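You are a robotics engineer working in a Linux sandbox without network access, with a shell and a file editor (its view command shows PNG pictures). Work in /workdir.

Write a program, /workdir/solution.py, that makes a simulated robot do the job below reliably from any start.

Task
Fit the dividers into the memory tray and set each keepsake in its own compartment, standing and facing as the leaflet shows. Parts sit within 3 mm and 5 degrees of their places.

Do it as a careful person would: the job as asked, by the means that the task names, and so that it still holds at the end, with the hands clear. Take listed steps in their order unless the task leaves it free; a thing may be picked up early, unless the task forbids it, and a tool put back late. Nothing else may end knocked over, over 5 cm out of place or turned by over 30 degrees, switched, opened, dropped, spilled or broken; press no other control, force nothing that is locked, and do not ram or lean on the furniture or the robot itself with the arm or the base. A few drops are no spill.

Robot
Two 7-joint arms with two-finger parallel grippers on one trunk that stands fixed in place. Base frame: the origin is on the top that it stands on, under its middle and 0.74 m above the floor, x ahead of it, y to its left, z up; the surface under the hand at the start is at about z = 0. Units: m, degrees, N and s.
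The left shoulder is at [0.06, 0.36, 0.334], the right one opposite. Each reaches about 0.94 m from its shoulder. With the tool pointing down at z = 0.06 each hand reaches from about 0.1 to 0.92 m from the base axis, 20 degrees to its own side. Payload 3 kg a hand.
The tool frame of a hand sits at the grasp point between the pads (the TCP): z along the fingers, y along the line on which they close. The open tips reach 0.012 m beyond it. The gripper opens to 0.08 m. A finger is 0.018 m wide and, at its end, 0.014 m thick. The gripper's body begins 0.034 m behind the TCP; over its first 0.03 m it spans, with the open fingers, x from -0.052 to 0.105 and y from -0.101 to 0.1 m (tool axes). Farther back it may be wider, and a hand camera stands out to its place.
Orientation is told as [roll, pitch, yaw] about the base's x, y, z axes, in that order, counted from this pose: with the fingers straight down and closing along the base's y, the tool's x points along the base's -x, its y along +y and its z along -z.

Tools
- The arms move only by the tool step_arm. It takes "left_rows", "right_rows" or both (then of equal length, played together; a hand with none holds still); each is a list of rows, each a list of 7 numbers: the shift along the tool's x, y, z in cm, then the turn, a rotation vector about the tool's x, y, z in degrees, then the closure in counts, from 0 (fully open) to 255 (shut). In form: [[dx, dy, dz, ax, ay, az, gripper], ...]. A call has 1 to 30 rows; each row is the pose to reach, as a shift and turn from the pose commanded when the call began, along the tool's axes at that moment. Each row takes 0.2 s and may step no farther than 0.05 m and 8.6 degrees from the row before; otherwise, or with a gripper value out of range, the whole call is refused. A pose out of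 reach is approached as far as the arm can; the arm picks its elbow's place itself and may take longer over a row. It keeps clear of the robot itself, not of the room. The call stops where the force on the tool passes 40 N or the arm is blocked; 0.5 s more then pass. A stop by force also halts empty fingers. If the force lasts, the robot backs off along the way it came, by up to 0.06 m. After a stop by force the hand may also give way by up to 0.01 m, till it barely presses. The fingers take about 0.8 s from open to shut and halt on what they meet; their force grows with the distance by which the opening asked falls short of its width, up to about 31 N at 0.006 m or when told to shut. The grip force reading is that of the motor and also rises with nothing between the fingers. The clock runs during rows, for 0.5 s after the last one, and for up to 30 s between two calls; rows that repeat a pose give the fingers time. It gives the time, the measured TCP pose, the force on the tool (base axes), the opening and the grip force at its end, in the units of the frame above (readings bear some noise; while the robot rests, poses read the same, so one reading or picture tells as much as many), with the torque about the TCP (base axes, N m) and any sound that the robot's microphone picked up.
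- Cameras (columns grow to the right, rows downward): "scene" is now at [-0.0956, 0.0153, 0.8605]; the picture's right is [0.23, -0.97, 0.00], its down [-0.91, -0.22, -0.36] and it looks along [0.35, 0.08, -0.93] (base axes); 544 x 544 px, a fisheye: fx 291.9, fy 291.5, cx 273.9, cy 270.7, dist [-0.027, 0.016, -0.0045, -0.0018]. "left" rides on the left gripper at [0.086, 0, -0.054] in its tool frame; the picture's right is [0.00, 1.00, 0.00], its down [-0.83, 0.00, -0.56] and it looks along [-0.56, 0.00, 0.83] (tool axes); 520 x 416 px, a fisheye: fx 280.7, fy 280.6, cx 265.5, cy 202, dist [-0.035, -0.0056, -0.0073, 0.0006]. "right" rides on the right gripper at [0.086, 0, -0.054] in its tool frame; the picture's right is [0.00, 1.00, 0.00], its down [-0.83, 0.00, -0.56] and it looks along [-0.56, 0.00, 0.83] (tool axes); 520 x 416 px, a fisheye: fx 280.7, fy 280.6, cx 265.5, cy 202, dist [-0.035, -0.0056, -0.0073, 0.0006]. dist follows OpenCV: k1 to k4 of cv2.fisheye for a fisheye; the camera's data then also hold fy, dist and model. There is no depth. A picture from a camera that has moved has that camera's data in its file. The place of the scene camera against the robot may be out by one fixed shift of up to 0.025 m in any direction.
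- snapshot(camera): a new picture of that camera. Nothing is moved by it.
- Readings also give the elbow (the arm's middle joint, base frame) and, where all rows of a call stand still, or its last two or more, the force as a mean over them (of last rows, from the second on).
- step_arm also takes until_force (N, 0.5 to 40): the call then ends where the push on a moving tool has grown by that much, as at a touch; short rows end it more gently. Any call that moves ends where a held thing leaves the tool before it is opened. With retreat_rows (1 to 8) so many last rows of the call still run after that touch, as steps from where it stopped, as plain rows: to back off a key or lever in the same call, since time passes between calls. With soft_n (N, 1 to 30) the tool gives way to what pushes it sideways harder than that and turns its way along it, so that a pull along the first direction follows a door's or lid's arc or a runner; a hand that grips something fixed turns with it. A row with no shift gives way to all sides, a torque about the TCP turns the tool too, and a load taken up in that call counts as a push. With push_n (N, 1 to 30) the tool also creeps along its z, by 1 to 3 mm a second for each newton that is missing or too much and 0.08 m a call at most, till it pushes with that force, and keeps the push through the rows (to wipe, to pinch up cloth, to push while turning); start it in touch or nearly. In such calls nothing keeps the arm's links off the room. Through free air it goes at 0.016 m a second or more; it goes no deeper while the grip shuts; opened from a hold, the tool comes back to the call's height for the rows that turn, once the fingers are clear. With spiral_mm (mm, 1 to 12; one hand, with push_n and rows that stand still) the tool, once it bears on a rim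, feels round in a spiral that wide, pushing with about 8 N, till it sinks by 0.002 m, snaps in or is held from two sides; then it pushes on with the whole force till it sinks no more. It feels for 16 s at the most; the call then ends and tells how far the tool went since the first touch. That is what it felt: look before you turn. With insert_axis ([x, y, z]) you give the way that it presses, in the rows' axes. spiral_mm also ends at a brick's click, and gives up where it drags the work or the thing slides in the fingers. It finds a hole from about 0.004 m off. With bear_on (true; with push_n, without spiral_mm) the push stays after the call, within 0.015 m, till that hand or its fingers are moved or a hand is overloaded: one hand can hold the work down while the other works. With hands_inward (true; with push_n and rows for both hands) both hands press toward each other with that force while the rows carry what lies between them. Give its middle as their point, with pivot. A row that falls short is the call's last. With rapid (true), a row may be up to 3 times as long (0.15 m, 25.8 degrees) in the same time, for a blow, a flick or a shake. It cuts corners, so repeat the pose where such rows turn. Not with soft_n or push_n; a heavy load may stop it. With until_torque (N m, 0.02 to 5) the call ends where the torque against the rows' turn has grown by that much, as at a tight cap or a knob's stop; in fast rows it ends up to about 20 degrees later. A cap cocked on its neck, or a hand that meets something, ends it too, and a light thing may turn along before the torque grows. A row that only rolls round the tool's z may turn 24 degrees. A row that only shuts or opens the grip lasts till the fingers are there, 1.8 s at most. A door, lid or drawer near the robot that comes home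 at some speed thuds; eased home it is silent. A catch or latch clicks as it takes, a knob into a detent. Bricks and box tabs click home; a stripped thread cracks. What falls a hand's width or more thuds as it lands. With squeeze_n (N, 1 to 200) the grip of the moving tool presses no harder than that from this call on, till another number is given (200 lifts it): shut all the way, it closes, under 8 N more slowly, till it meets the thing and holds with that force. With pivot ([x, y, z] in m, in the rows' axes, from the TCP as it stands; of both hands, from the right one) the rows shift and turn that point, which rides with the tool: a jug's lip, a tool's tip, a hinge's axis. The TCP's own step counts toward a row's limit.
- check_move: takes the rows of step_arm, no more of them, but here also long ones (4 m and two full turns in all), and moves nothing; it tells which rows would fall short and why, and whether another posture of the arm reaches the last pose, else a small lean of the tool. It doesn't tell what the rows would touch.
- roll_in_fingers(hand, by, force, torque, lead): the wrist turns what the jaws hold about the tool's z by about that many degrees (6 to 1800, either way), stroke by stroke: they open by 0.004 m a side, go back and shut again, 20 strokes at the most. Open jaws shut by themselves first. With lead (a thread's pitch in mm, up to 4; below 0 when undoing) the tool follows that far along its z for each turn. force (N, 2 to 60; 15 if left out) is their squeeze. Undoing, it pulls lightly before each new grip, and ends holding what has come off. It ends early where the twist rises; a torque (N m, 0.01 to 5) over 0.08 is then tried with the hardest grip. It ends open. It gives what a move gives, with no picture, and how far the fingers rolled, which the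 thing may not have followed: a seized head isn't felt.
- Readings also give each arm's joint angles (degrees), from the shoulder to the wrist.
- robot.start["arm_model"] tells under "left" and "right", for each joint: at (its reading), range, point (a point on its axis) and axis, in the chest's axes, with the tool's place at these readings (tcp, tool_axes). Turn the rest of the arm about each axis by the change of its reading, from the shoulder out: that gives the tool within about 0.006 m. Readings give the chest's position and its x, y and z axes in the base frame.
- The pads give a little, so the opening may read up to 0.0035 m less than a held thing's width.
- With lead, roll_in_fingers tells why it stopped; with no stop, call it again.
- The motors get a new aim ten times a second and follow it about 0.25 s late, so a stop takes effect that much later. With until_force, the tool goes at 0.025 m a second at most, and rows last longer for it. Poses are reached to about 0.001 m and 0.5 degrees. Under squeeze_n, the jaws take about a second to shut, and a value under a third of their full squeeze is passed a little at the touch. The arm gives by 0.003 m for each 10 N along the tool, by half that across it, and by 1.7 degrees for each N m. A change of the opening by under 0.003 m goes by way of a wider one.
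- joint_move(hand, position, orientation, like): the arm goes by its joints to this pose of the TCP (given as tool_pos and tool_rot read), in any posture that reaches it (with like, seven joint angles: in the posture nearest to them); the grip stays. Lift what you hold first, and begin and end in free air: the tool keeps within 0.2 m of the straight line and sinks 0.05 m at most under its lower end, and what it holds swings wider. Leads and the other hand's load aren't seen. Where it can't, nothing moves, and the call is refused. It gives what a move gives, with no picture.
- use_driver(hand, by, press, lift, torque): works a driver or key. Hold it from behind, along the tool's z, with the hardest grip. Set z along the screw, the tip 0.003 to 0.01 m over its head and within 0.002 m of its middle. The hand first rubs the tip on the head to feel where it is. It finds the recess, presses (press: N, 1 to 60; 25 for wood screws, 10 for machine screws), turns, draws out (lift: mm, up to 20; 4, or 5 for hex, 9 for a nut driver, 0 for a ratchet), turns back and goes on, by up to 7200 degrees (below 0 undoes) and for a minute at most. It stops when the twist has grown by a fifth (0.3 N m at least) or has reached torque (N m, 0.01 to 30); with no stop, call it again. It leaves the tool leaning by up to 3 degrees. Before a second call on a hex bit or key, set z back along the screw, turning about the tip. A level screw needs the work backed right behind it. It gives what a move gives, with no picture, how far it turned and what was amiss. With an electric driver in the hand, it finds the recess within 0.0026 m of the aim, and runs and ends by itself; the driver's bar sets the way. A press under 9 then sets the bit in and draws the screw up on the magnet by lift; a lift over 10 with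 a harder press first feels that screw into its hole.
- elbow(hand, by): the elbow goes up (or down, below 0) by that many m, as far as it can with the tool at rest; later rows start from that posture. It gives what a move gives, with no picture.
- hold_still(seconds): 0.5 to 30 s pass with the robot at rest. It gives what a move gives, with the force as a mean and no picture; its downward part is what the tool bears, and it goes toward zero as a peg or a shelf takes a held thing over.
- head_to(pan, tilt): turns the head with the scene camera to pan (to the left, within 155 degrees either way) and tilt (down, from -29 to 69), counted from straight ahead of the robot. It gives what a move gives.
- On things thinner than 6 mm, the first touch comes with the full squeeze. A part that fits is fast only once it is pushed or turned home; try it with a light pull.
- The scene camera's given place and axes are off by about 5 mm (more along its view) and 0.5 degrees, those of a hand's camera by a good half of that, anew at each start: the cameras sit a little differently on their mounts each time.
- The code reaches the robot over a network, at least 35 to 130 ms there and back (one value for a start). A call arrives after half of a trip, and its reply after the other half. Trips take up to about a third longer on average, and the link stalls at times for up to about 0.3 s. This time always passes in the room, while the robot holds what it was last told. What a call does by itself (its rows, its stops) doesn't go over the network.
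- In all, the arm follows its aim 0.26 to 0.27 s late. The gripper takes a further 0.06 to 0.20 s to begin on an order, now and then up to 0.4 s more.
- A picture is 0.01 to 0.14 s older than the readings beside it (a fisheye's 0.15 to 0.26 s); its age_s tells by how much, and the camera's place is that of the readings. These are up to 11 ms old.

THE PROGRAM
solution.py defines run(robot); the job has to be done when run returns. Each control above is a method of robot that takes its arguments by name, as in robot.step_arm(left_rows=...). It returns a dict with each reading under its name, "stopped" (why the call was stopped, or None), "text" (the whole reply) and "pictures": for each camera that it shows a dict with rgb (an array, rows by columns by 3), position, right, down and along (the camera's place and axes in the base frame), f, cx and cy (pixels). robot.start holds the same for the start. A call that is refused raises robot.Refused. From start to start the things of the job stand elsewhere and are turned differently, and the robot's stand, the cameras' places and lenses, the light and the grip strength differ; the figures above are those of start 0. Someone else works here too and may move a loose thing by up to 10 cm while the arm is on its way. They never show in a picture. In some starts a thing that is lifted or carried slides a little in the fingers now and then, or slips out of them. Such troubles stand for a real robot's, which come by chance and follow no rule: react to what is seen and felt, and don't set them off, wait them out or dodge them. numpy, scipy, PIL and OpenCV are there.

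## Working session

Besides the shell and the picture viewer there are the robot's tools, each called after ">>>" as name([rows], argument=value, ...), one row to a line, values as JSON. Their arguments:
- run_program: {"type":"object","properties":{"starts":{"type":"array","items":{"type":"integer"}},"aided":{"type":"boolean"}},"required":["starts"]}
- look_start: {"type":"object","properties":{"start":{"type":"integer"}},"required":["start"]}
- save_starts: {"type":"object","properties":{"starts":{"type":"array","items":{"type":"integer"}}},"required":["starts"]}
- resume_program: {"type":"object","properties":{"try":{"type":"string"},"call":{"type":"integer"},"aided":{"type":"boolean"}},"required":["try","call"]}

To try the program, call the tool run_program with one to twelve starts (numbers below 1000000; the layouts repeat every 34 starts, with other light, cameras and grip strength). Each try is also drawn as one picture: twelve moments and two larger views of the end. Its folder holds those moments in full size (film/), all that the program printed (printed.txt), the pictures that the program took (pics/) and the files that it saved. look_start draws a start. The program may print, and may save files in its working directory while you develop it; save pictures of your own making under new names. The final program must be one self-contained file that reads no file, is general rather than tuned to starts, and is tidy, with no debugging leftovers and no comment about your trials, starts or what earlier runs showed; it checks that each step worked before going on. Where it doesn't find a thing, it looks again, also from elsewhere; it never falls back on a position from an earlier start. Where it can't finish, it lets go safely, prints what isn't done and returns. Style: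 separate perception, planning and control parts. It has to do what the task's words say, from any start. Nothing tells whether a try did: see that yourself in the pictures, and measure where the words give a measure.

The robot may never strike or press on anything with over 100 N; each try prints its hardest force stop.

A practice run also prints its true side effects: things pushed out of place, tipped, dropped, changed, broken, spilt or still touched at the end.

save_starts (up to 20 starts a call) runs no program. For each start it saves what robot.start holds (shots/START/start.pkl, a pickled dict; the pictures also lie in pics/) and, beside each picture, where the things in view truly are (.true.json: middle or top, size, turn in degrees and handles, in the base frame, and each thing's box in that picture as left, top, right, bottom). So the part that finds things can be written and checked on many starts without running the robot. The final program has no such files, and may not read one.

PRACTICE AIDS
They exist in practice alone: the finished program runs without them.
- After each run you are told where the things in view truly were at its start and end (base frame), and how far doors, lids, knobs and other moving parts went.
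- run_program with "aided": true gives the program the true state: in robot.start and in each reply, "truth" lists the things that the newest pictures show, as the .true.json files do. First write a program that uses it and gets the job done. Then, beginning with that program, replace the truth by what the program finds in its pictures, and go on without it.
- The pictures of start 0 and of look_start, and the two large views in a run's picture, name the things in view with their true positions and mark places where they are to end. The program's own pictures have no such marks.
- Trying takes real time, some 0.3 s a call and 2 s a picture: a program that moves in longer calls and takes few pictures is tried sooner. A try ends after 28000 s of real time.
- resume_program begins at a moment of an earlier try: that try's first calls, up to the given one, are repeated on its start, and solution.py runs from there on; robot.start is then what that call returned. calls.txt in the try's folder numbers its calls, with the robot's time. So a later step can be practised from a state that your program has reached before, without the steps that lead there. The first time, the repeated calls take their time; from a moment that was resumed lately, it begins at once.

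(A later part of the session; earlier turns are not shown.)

View /workdir/pics/m.png

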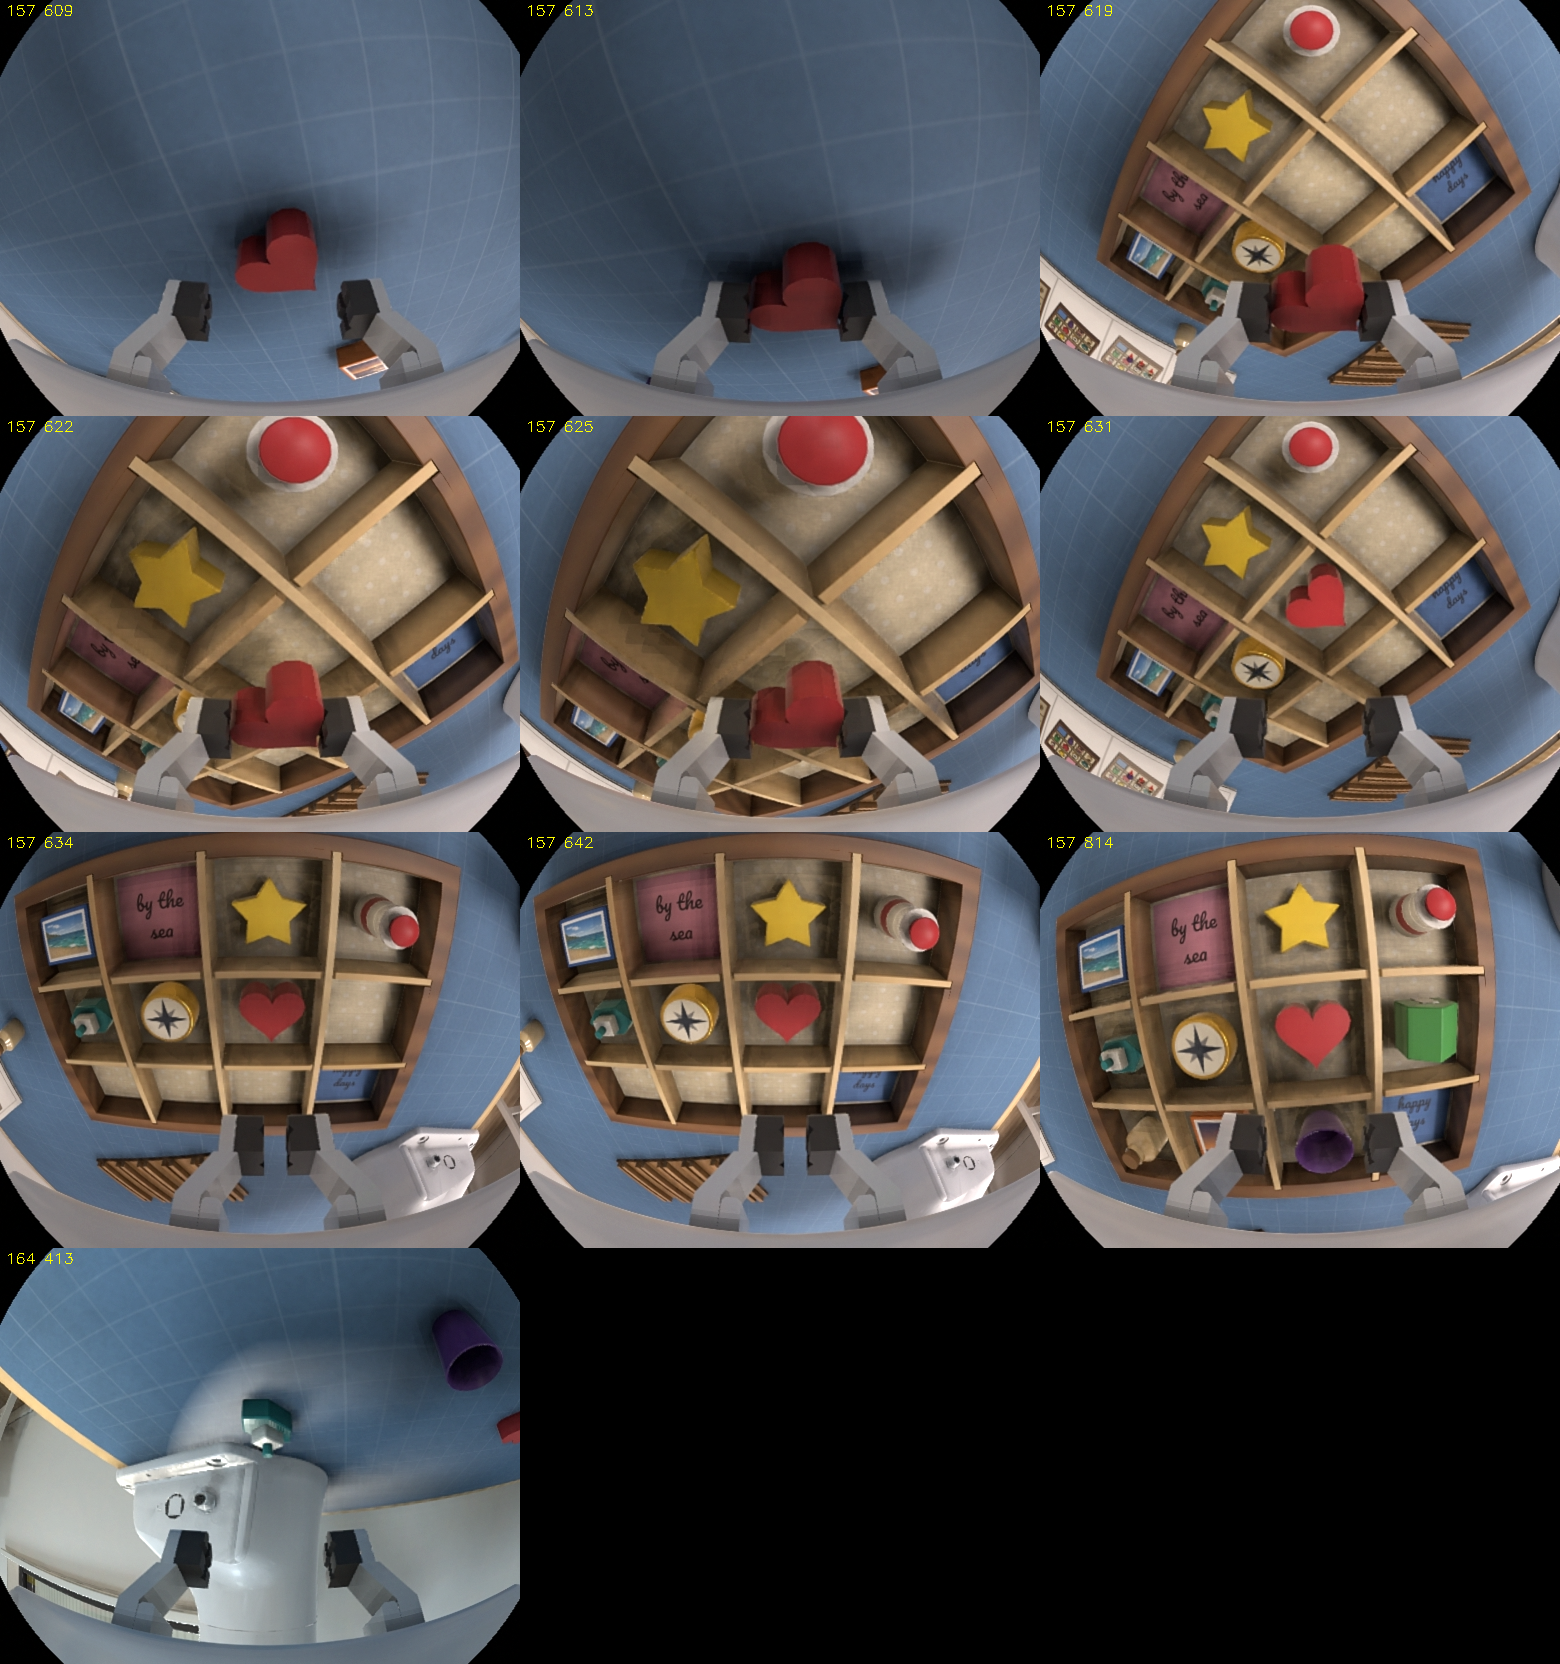

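```bash
cd /workdir && wc -l src/*.py && cat src/f_task.py
```

```text
   197 src/a_base.py
   208 src/b_kit.py
   132 src/b_robot.py
   747 src/c_perception.py
   502 src/d_planning.py
   273 src/e_control.py
   610 src/f_task.py
  2669 total


# ======================================================================================
# The job
# ======================================================================================

ALL_ROUND = range(-180, 180, 30)
HEAVIEST = 2.8                 # N; no part weighs as much
MOVES = 10                     # so many may be spent on one part in one round,
PATIENCE, ALL_PATIENCE = 500, 3000   # and so many seconds on it, and on the whole job


class Lookout:
    """Finds and measures things, by looking from wherever it takes."""

    def __init__(self, pilot):
        self.pilot, self.scene = pilot, pilot.scene

    def calibrate(self, hand):
        """Measures the tray and the mount of the hand's camera from several sides; tells whether that worked."""
        tray = self.scene.tray
        self.pilot.cameras[hand] = Camera()
        views = [self.pilot.view_of(apply(tray.pose, np.array([x, y, RIM]) * MM), 0.24,
                                    range(heading - 60, heading + 61, 20), [hand], [lean])
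                 for x, y, heading, lean in ((60, 45, -70, 0), (-60, 45, 0, -25), (-60, -45, 70, 0), (60, -45, 0, 0))]
        views = [view for view in views if view]
        return len(views) > 1 and self.scene.align_hand(views)

    def take_stock(self):
        """Finds what is on the table, and brings the three cameras to agree."""
        scene = self.scene
        self.pilot.arms.call("head_to", pan=0, tilt=69)
        for _ in range(3):
            scene.find_furniture(self.pilot.overview())
            if all([self.calibrate(hand) for hand in HANDS]):
                break
        view, measured = self.pilot.overview(), scene.tray.pose
        scene.align_head(view)
        scene.find_furniture(view)
        scene.tray.pose = measured
        scene.find_dividers(view)
        unseen = scene.open_points()
        views = chain([view], self._comb(unseen[~scene.in_sight(view, unseen)], WORK_CENTRE))
        while any(part.pose is None for part in scene.parts) and (view := next(views, None)):
            scene.survey(view)

    def _view_near(self, point):
        """A view of a point; where the hands have no room for that, of one beside it."""
        beside = point + 0.07 * unit(WORK_CENTRE - point)
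        return (self.pilot.view_of(point, 0.26, ALL_ROUND, HANDS, (0, 25))
                or self.pilot.view_of(beside, 0.26, ALL_ROUND, HANDS, (0, 25)))

    def _comb(self, unseen, start):
        """Views from the hands till these points have been seen, those near the start first."""
        while len(unseen):
            crowds = (distances(unseen, unseen) < 0.1).sum(axis=1)
            point = unseen[np.argmax(crowds * np.exp(-np.linalg.norm(unseen - start, axis=1) / 0.15))]
            unseen = unseen[np.linalg.norm(unseen - point, axis=1) > 0.05]
            if view := self._view_near(point):
                yield view
                unseen = unseen[~self.scene.in_sight(view, unseen)] if len(unseen) else unseen

    def _pinpoint(self, part, spot, view):
        """The part's pose, however it lies, if it is at a spot that a view shows; else None."""
        views = [self.pilot.view_of(spot[:3, 3], 0.18 + part.solid.radius / 2, heading + np.array([-40, -20, 0, 20, 40]),
                                    HANDS, (0, 10, 25)) for heading in yaw_of(spot) + np.array([-90, 0, 90])]
        return locate([view, *filter(None, views)], part, spot, self.scene.solids(part))

    def find(self, part):
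        """Looks for a part all over the table, beginning where it was last."""
        scene, tried = self.scene, []
        if part.is_divider:
            scene.track(self.pilot.overview(), scene.holder)
        start = part.last_place * [1, 1, 0]
        for view in chain(filter(None, [self._view_near(start)]), self._comb(scene.open_points(), start)):
            for spot in scene.suspects(view, part)[:3]:
                if all(difference(spot, known)[0] > 0.025 for known in tried):
                    tried.append(spot)
                    part.pose = self._pinpoint(part, spot, view)
                    if part.pose is not None:
                        return
        raise Stuck("it is nowhere to be seen")

    def sight_ends(self, divider):
        """Measures a divider from the side, where both of its ends show."""
        centre, heading = apply(divider.pose, divider.solid.centre), yaw_of(divider.pose)
        for askew in ((-20, 0, 20), (-40, 40)):
            view = self.pilot.view_of(centre, 0.22, [heading + side + more for side in (-90, 90) for more in askew],
                                      HANDS, (0, 25))
            if view and self.scene.confirm(view, divider, 0.015):
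                return
        divider.lose()
        raise Setback("it isn't where it was")

    def inspect(self, part, hand=None):
        """Measures a part in its place: from where a hand is, if that will do, else from other sides."""
        centre, heading = apply(part.pose, part.solid.centre), yaw_of(part.pose)
        if part.is_divider:
            stations = [(0.24, heading + np.array([0, 15, 180, 195]) + more, HANDS, [0]) for more in (40, -55, 60)]
        else:
            stations = [(0.15, range(more, 360, 90), HANDS, [lean]) for more, lean in ((0, 20), (30, 0), (60, 10))]
        for station in [None] * (hand is not None and not part.is_divider) + stations:
            view = self.pilot.view_of(centre, *station) if station else self.pilot.look(hand)
            if view and not self.scene.follow_tray(view):
                raise TrayMoved("the tray isn't where it was")
            if view and self.scene.examine(view, part):
                return
        part.lose()
        raise Setback("it can't be made out in its place")


class Fitter:
    """Carries out one transfer: picks the part up, and sets it down or fits it."""

    RETRIES = 2   # of seating the part, before it is set down to be gripped afresh

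    def __init__(self, pilot, move):
        self.pilot, self.arms, self.scene, self.planner = pilot, pilot.arms, pilot.scene, pilot.planner
        self.move, self.part = move, move.part

    @property
    def hand(self):
        return self.move.hand

    def carry_out(self):
        self._grip()
        try:
            self._deliver()
        except Slipped:
            self.part.pose = self.arms.tool(self.hand) @ inverse(self.move.hold)
            self.part.lose()
            raise
        except Jammed:
            self.part.pose = self.arms.tool(self.hand) @ inverse(self.move.hold)
            self.planner.refused.append((self.hand, self.arms.tool(self.hand)))
            self.arms.release(self.hand, self.move.pick.opening)
            raise

    def _note_hold(self, frame):
        """Notes how the part, just gripped at this pose, sits in the fingers."""
        raise NotImplementedError

    def _seat(self):
        """Brings the part from the hover to its place in the tray, and gives that place."""
        raise NotImplementedError

    def _aim_at_part(self, reach):
        """Looks at the part; gives its pose if it lies about as planned."""
        part, planned = self.part, self.move.pick.frame
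        if not self.scene.confirm(self.pilot.look(self.hand), part, reach):
            part.lose()
            raise Setback("it isn't where it was")
        frame = part.turned_like(part.pose, planned)
        distance, angle = difference(frame, planned)
        if distance > 0.025 or angle > 25:
            raise Setback("it lies otherwise than was thought")
        return frame

    def _check_reach(self, hand, tool):
        if not self.arms.can_reach(hand, tool):
            self.planner.refused.append((hand, tool))
            raise Setback("the arm can't reach there")

    def _look_at_tray(self, held):
        """Measures the tray, past the part that is held at this pose in the tool's frame; gives the view."""
        view = self.pilot.look(self.hand)
        if not self.scene.follow_tray(view, (self.part.solid, view.tool @ held)):
            raise TrayMoved("the tray isn't where it was")
        return view

    def _shut(self, tool):
        """Shuts the fingers on the part; tells whether they hold it."""
        move = self.move
        return self.arms.grip(self.hand, move.grasp.width, 0.006, load_of(self.part.solid, inverse(move.hold)))

    def _grip(self):
        """Takes hold of the part where it lies."""
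        move, part, hand, arms = self.move, self.part, self.hand, self.arms
        arms.preset(hand, move.pick.opening)
        self.pilot.hover(hand, move.pick)
        frame = self._aim_at_part(0.025)
        height = self.planner.gate_height(part, frame, move.hold)
        self._check_reach(hand, frame @ move.hold)
        arms.glide(hand, raised(frame @ move.hold, height))
        if self.scene.open_between(apply(arms.tool(hand), CAMERA_PLACE), part.centre, *self.scene.solids(part)):
            frame = self._aim_at_part(0.004)
        tool = frame @ move.hold
        arms.settle(hand, raised(tool, height))
        if arms.feel(hand, tool, 0.005, 5) or not self._shut(tool):
            print("  width", arms.opening(hand), move.grasp.width)  # dbg
            self.planner.refused.append((hand, tool))
            arms.release(hand, move.pick.opening)
            raise Setback("the fingers didn't get round it")
        print("  gripped", arms.opening(hand), round(move.grasp.width, 4), ((inverse(tool) @ arms.tool(hand))[:3, 3] * 1000).round(1))  # dbg
        if move.final:
            self._note_hold(frame)
        part.pose = None

    def _gripped_pose(self, frame):
        """The part's pose now that the pads have drawn it from this one to their middle."""
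        tool = self.arms.tool(self.hand)
        centred = tool @ inverse(self.move.hold)
        offset = (frame - centred)[:3, 3]
        return pose(offset - offset @ tool[:3, 1] * tool[:3, 1]) @ centred

    def _lift(self):
        self._leave(self.move.pick)

    def _deliver(self):
        """Takes the part to its stop; failing that to another, and in the end down to what is under it."""
        arms, part = self.arms, self.part
        for attempt in range(5):
            try:
                if attempt == 0:
                    self._lift()
                self.pilot.hover(self.hand, self.move.place)
                seat = self._seat() if self.move.final else self._set_down(self.move.place.frame)
                break
            except (Slipped, Jammed):
                raise
            except Setback as setback:
                print(f"{part.name}: {setback}")
                self.pilot.rise(self.hand)
                if isinstance(setback, TrayMoved):
                    self.scene.track(self.pilot.overview(), self.scene.tray)
                self.move = self.planner.redirect(self.move, self.move.final and attempt < self.RETRIES)
        else:
            below = arms.tool(self.hand) @ inverse(self.move.hold)
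            part.pose = self._set_down(raised(below, -apply(below, part.solid.corners)[:, 2].min()))
            arms.release(self.hand, self.move.pick.opening)
            part.lose()
            raise Setback("there is no way to take it anywhere")
        arms.release(self.hand, max(self.move.place.opening, arms.opening(self.hand) + 2 * RELEASE_GAP))
        part.pose = seat
        if not self.move.final and tilt_of(seat) > 1:
            part.lose()
        self._leave(self.move.place)

    def _leave(self, stop):
        """Goes straight up from a stop, and on to its hover."""
        arms, hand, start = self.arms, self.hand, self.arms.aim[self.hand]
        if arms.move(hand, raised(start, self.planner.gate_height(self.part, stop.frame, self.move.hold)), 0.005):
            raise Bumped("the hand was stopped on its way up")
        if hand in arms.loads and arms.weight(hand) > HEAVIEST:
            arms.feel(hand, start, 0.002, 8)
            raise Jammed("it doesn't come free")
        arms.glide(hand, stop.hover)

    def _set_down(self, frame):
        """Lowers the part toward a pose till it stands."""
        tool = frame @ self.move.hold
        self.arms.glide(self.hand, raised(tool, self.arms.aim[self.hand][2, 3] - tool[2, 3]))
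        if not self.arms.feel(self.hand, raised(tool, max(self.move.place.lift, 0.012)), 0.004, 4):
            self.arms.feel(self.hand, raised(tool, self.move.place.lift or -0.002), 0.0015, 3)
        return frame


class KeepsakeFitter(Fitter):
    """Sets a keepsake in its compartment, by sight."""

    def _note_hold(self, frame):
        self.held = Held(self.pilot.look(self.hand), self.part.solid, self._gripped_pose(frame),
                         self.scene.solids(self.part))

    def _sight(self):
        """Measures the keepsake in the fingers and the tray under it; gives the pose that it is to take."""
        view = self._look_at_tray(self.held.pose)
        if not self.held.measure(view, self.scene.solids()):
            raise Setback("it can't be made out in the fingers")
        return self.part.turned_like(self.scene.target(self.part), view.tool @ self.held.pose)

    def _seat(self):
        hand, arms = self.hand, self.arms
        tool = self._sight() @ inverse(self.held.pose)
        self._check_reach(hand, raised(tool, self.move.place.lift))
        arms.glide(hand, raised(tool, (DEPTH + 8) * MM))
        for _ in range(2):
            seat = self._sight()
            tool = seat @ inverse(self.held.pose)
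            lift, _ = self.planner.release_lift(self.part, tool, self.move.place.opening, 0.028)
            if lift is None:
                raise Setback("there is no room to let go")
            over = raised(tool, max(lift, 0.004))
            if arms.feel(hand, over, 0.004, 5):
                raise Setback("it met something on the way down")
            arms.trim(hand, over, self.held.pose[:3, 3])
        if lift < 0.004:
            arms.move(hand, raised(tool, lift or -0.002), 0.001, until_force=4)
        print("  down", round(lift, 4), ((inverse(seat) @ arms.tool(hand) @ self.held.pose)[:3, 3] * 1000).round(1))  # dbg
        return seat


class DividerFitter(Fitter):
    """Fits a divider into its slots, by touch: their play is less than the hand's precision.

    Heights are those of the divider's lower edge over the tray's floor, in mm.
    """

    RETRIES = 1
    LEAD = 12         # so much lower is the end that goes in first,
    SHORT_OF = 1.5    # and so far short of its place
    BESIDE = (7, 7)   # with the ends so far aside, they miss the slots

    def _aim_at_part(self, reach):
        """From above its ends don't show, so its place along its length stays as it was seen from the side."""
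        planned = self.move.pick.frame
        level = flat_pose(*planned[:2, 3], yaw_of(planned))
        error = inverse(level) @ super()._aim_at_part(0.004) @ inverse(planned) @ level
< truncated lines 318-336 >
...rse(self.held)[0, 3], 0, 0
        return apply(self.arms.tool(self.hand) @ self.held, under_pads)[2] / MM - FLOOR

    def _report(self, tag):  # dbg
        seat, half, arms, hand = self.scene.target(self.part), self.part.solid.high[0], self.arms, self.hand  # dbg
        ends = apply(inverse(seat) @ arms.tool(hand) @ self.held, [(-half, 0, 0), (half, 0, 0)]) - [(-half, 0, 0), (half, 0, 0)]  # dbg
        print("  ", tag, (ends * 1000).round(1).ravel(), (np.array(arms.readings[hand + "_force"]) @ seat[:3, :3]).round(1), (arms.torque(hand) @ seat[:3, :3]).round(2))  # dbg

    def _bears(self):
        """Whether the divider rests on something."""
        torque = self.arms.torque(self.hand) @ self.arms.tool(self.hand)[:3, 1]
        return abs(torque) > 0.13 or self.arms.weight(self.hand) < -4

    def _level(self):
        """Rests the divider on the rim beside its slots, which levels it in the fingers and tells its height."""
        arms, hand, pads = self.arms, self.hand, inverse(self.held)[0, 3]
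        along = 10 * np.sign(pads) * (self.part.solid is SHORT_DIVIDER)   # its notches miss the long dividers
        arms.glide(hand, self._tool([DEPTH + 36] * 2, along, self.BESIDE))
        if not arms.move(hand, self._tool([DEPTH - 12] * 2, along, self.BESIDE), 0.002, until_force=10):
            raise Setback("it doesn't come to rest on the rim")
        self._report("level")  # dbg
        tool = arms.tool(hand)
        self.held = inverse(tool) @ flat_pose(*tool[:2, 3], yaw_of(tool @ self.held), RIM * MM) @ pose((-pads, 0, 0))
        arms.move(hand, raised(arms.aim[hand], 0.005))

    def _gauge(self):
        """Touches the tray's wall with one end, which tells where along its length the divider is held."""
        arms, hand, half = self.arms, self.hand, self.part.solid.high[0]
        depth = 4 if self.part.solid is SHORT_DIVIDER else 12
        heights = DEPTH - depth + np.array([0, 2 * self.LEAD])
        arms.move(hand, self._tool(heights + 3 * depth, 13, self.BESIDE))
        if (arms.feel(hand, self._tool(heights, 13, self.BESIDE), 0.005, 5)
                or not arms.move(hand, self._tool(heights, -6, self.BESIDE), 0.0008, until_force=1.8)):
            self._report("nogauge")  # dbg
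            raise Setback("it doesn't find the tray's wall")
        self._report("gauge")  # dbg
        tool = self._look_at_tray(self.held).tool
        end = apply(inverse(self.scene.target(self.part)) @ tool @ self.held, (-half, 0, depth * MM))
        print("   offset", round((END_IN_SLOT * MM - half - end[0]) * 1000, 1))  # dbg
        self.held = self.held @ pose((END_IN_SLOT * MM - half - end[0], 0, 0))
        arms.move(hand, self._tool(heights + depth + 8, END_IN_SLOT + 3, self.BESIDE), 0.005)

    def _enter(self, end, heights, along):
        """Lowers one end into its slot, wagging it if it rests on the rim; gives the heights reached, or None."""
        arms, hand, moving = self.arms, self.hand, np.array([1 - end, 1.0])
        for wag, descent in ((0, 6.5), (2, 1.5), (3.5, 1.5)):
            shares = np.arange(1, 17 if wag else 7) / (16 if wag else 6)
            asides = wag * np.sin(4 * np.pi * shares) * (1.15 - 0.5 * shares)
            poses = [self._tool(heights - share * descent * moving, along, aside * moving)
                     for share, aside in zip(shares, asides)]
            stopped = arms.follow(hand, [*poses, poses[-1]], until_force=15)
            self._report(f"end{end} {wag}")  # dbg
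            heights = heights - descent * moving
            if not stopped and not self._bears():
                return heights
        return None

    def _shake(self, size):
        angles, heights = np.linspace(0, 2 * np.pi, 25)[1:], [self._height() - 2] * 2
        offsets = size * np.sin([2 * angles, 3 * angles]) * np.linspace(1, 0.6, len(angles))
        self.arms.follow(self.hand, [self._tool(heights, along, (aside, aside)) for along, aside in offsets.T],
                         until_force=15)

    def _press_home(self):
        """Slides the divider down, shaking it where it catches on another; tells whether it got home."""
        halfway = [(DEPTH / 2 - 2.5, 1.5)] * (self.part.solid is SHORT_DIVIDER)
        for height, shake in halfway + [(-3, 1.5), (-3, 2), (-3, 2.5), (-3, 0)]:
            stopped = self.arms.move(self.hand, self._tool((height, height)), 0.001, until_force=5)
            self._report("home")  # dbg
            if not 2.5 < self._height() < DEPTH - 5:
                break
            if shake and (stopped or self._bears()):
                self._shake(shake)
        return self._height() <= 2.5

    def _insert(self):
        """One end goes in short of its slot's back and is pushed against it, which brings the other over its slot."""
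        arms, hand = self.arms, self.hand
        heights = np.array([DEPTH + 3.0, DEPTH + 3 + self.LEAD])
        arms.settle(hand, self._tool(heights, self.SHORT_OF), apply(self.held, (-self.part.solid.high[0], 0, 0)))
        self._report("over")  # dbg
        heights = self._enter(0, heights, self.SHORT_OF)
        if heights is None:
            return False
        heights = np.array([heights[0] - 1.5, DEPTH + 3])
        arms.glide(hand, self._tool(heights, -self.SHORT_OF))
        self._report("over")  # dbg
        return self._enter(1, heights, -self.SHORT_OF) is not None and self._press_home()

    def _seat(self):
        arms, hand, part = self.arms, self.hand, self.part
        for _ in range(3):
            tool = self._look_at_tray(self.held).tool
            self.held = inverse(tool) @ part.turned_like(tool @ self.held, self.scene.target(part))
            self._check_reach(hand, self._tool((0, 0)))
            # A long divider has to be centred to rest on the rim; a short one has to be level to reach the wall.
            for probe in (self._gauge, self._level) if part.solid is LONG_DIVIDER else (self._level, self._gauge):
                probe()
            if self._insert():
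                return part.turned_like(self.scene.target(part), arms.tool(hand) @ inverse(self.move.hold))
            self._leave(self.move.place)
        raise Setback("it doesn't find its slots")


class FallenDividerFitter(DividerFitter):
    """Picks a fallen divider up across its width. To be fitted it must be held by its faces, so the other hand takes it."""

    def _shut(self, tool):
        self.arms.move(self.hand, raised(tool, -0.003), 0.001, until_force=3)
        return self._shut_on_divider(self.move)

    def _shut_on_divider(self, move):
        return self.arms.grip(move.hand, 0.014, 0.014, load_of(self.part.solid, inverse(move.hold)))

    def _lift(self):
        super()._lift()
        hold, centre = self.move.hold, pose(self.part.solid.centre)
        if self.arms.opening(self.hand) < 0.008:   # the fingers have turned it on edge
            hold = centre @ pose(rotation=turn("x", wrap(roll_of(hold), 180))) @ inverse(centre) @ hold
            if abs(roll_of(hold)) < 90:
                self.move = self.planner.redirect(replace(self.move, grasp=Grasp(hold, 4 * MM)), final=True)
                self.held = inverse(hold)
        if not self.move.final:
            if way := self.planner.passing(self.part, self.hand, hold):
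                self._hand_over(*way)
            else:
                self.move = self.planner.redirect(self.move, final=False)

    def _hand_over(self, joints, offered, move):
        arms, giver, taker, tool = self.arms, self.hand, move.hand, move.pick.frame @ move.hold
        print("  pass", giver, round(roll_of(self.move.hold)), (self.move.hold[:3, 3] * 1000).round(), (move.hold[:3, 3] * 1000).round(), round(tilt_of(move.hold @ DOWN)), round(move.cost, 1))  # dbg
        self.pilot.go(giver, joints, offered)
        arms.preset(taker, move.pick.opening)
        self.pilot.hover(taker, move.pick)
        self._check_reach(taker, tool)
        self.pilot.look(taker)  # dbg
        if arms.feel(taker, tool, 0.005, 5) or not self._shut_on_divider(move):
            self.planner.refused.append((taker, tool))
            arms.release(taker, move.pick.opening)
            arms.glide(taker, move.pick.hover)
            raise Setback("the other hand didn't get round it")
        print("  taken", arms.opening(taker), arms.readings[taker + "_force"], arms.readings[giver + "_force"])  # dbg
        self.move, self.held = move, inverse(move.hold)
        arms.release(giver, FULL_OPENING / 2)
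        arms.glide(giver, offered @ pose((0, 0, -0.06)))
        self.pilot.look(taker)  # dbg


class Job:
    """The leaflet's steps, each checked before the next."""

    def __init__(self, robot):
        self.arms, self.scene = Arms(robot), Scene()
        self.planner = Planner(self.scene)
        self.pilot = Pilot(self.arms, self.scene, self.planner)
        self.lookout = Lookout(self.pilot)
        self.deadline = self.arms.time() + ALL_PATIENCE

    def _hover_over(self, part, x, opening):
        """Brings the fingertips over a part's top, so many mm from its middle; gives the hand, its hold and its stop."""
        way = self.planner.touching(part, x, opening, {hand: self.arms.joints(hand) for hand in HANDS})
        if way is None:
            raise Stuck("no hand can get at it")
        hand, _, stop = way
        print(part.name, "nudge", hand, round(stop.cost, 1))  # dbg
        self.arms.preset(hand, opening)
        self.pilot.hover(hand, stop)
        return way

    def press(self, divider):
        """Presses down the higher end of a divider that has gone most of its way in."""
        arms = self.arms
        x = np.sign(divider.pose[2, 0]) * (divider.solid.high[0] / MM - PITCH / 2 - 2)
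        hand, hold, stop = self._hover_over(divider, x, 0)
        if self.scene.follow_tray(self.pilot.look(hand)):
            home = divider.turned_like(self.scene.target(divider), divider.pose) @ hold
            arms.glide(hand, raised(home, DEPTH * MM))
            arms.move(hand, raised(home, -0.005), 0.0015, until_force=12)
            arms.move(hand, raised(home, DEPTH * MM), 0.005)
            arms.glide(hand, stop.hover)
        return hand

    def nudge(self, part):
        """Presses lightly on a keepsake in its compartment and drags it to its place."""
        arms = self.arms
        hand, hold, stop = self._hover_over(part, 0, NUDGE_OPENING)
        view = self.pilot.look(hand)
        if self.scene.follow_tray(view) and self.scene.examine(view, part) and self.scene.misfit(part) > 0.4:
            frame = part.turned_like(part.pose, stop.frame)
            arms.settle(hand, raised(frame @ hold, 0.005))
            if not arms.feel(hand, raised(frame @ hold, -0.005), 0.0008, 2):
                raise Setback("the fingertips don't feel it")
            start = arms.aim[hand]
            goal = part.turned_like(self.scene.target(part), frame) @ inverse(frame) @ start
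            arms.follow(hand, [start, start, *arms.line(hand, goal, 0.001), goal], push_n=3)
            arms.move(hand, raised(arms.aim[hand], 0.01), 0.003)
            arms.glide(hand, stop.hover)
        return hand

    def advance(self, part):
        """Makes one move toward getting the part into its place; gives the hand that made it."""
        if part.is_divider and self.scene.in_compartment(part) and part.pose[2, 3] < (FLOOR + 9) * MM:
            return self.press(part)
        if part.pose is None:
            self.lookout.find(part)
        elif part.is_divider:
            self.lookout.sight_ends(part)
        if part.draggable and self.scene.in_compartment(part):
            return self.nudge(part)
        move = self.planner.next_move(part)
        if move is None:
            raise Stuck("no hand can get at it")
        print(move.part.name, move.hand, round(move.cost, 1), move.final, round(move.grasp.width * 1000), (move.hold[:3, 3] * 1000).round(), round(tilt_of(move.pick.frame @ move.hold @ DOWN)), round(tilt_of(move.place.frame @ move.hold @ DOWN)), round(tilt_of(move.place.frame)))  # dbg
        kind = KeepsakeFitter if not move.part.is_divider else DividerFitter if part.stands else FallenDividerFitter
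        fitter = kind(self.pilot, move)
        fitter.carry_out()
        return fitter.hand

    def recover(self, setback):
        for hand in HANDS:
            self.pilot.rise(hand)
        if isinstance(setback, TrayMoved):
            self.scene.track(self.pilot.overview(), self.scene.tray)

    def fit(self, part, limit):
        """Works on a part till it is seen to sit in its place; with each look it may be a little farther off."""
        part.fitted, hand = False, None
        deadline = min(self.arms.time() + PATIENCE, self.deadline)
        for moves_left in range(MOVES, -1, -1):
            try:
                if self.scene.in_compartment(part):
                    self.lookout.inspect(part, hand)
                    part.fitted, limit = self.scene.misfit(part) < limit, min(limit + 0.05, 1)
                if part.fitted or not moves_left or self.arms.time() > deadline:
                    break
                hand = self.advance(part)
            except Setback as setback:
                print(f"{part.name}: {setback}")
                self.recover(setback)
                hand = None
                if isinstance(setback, Stuck):
                    break
        self.planner.forget()

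    def fit_dividers(self, solid):
        """Fits the dividers of one length; one that can't be got at is tried again after the others."""
        dividers = [part for part in self.scene.parts if part.solid is solid]
        for divider in dividers * 2:
            if not divider.fitted:
                self.fit(divider, 0.9)
            if divider.fitted:
                divider.pose = self.scene.target(divider)
        if not all(divider.fitted for divider in dividers):
            raise Setback("the later steps need these dividers")

    def work(self):
        self.lookout.take_stock()
        self.fit_dividers(LONG_DIVIDER)
        self.fit_dividers(SHORT_DIVIDER)
        keepsakes = [part for part in self.scene.parts if not part.is_divider]
        for limit in (0.5, 0.7):   # the second round is a last look at each, and mends what has shifted
            for keepsake in keepsakes:
                self.fit(keepsake, limit)

    def finish(self):
        """Takes the hands away, and tells what isn't done."""
        for hand in self.pilot.lower_first():
            try:
                self.pilot.rise(hand)
                self.pilot.park(hand)
            except Setback as setback:
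                print(setback)
        self.pilot.look("scene")  # dbg
        undone = [part.name for part in self.scene.parts if not part.fitted]
        print("Not done: " + ", ".join(undone) if undone else "All parts are in their places.")


def run(robot):
    job = Job(robot)
    try:
        job.work()
    except Setback as setback:
        print(f"Stopped: {setback}")
    job.finish()
```

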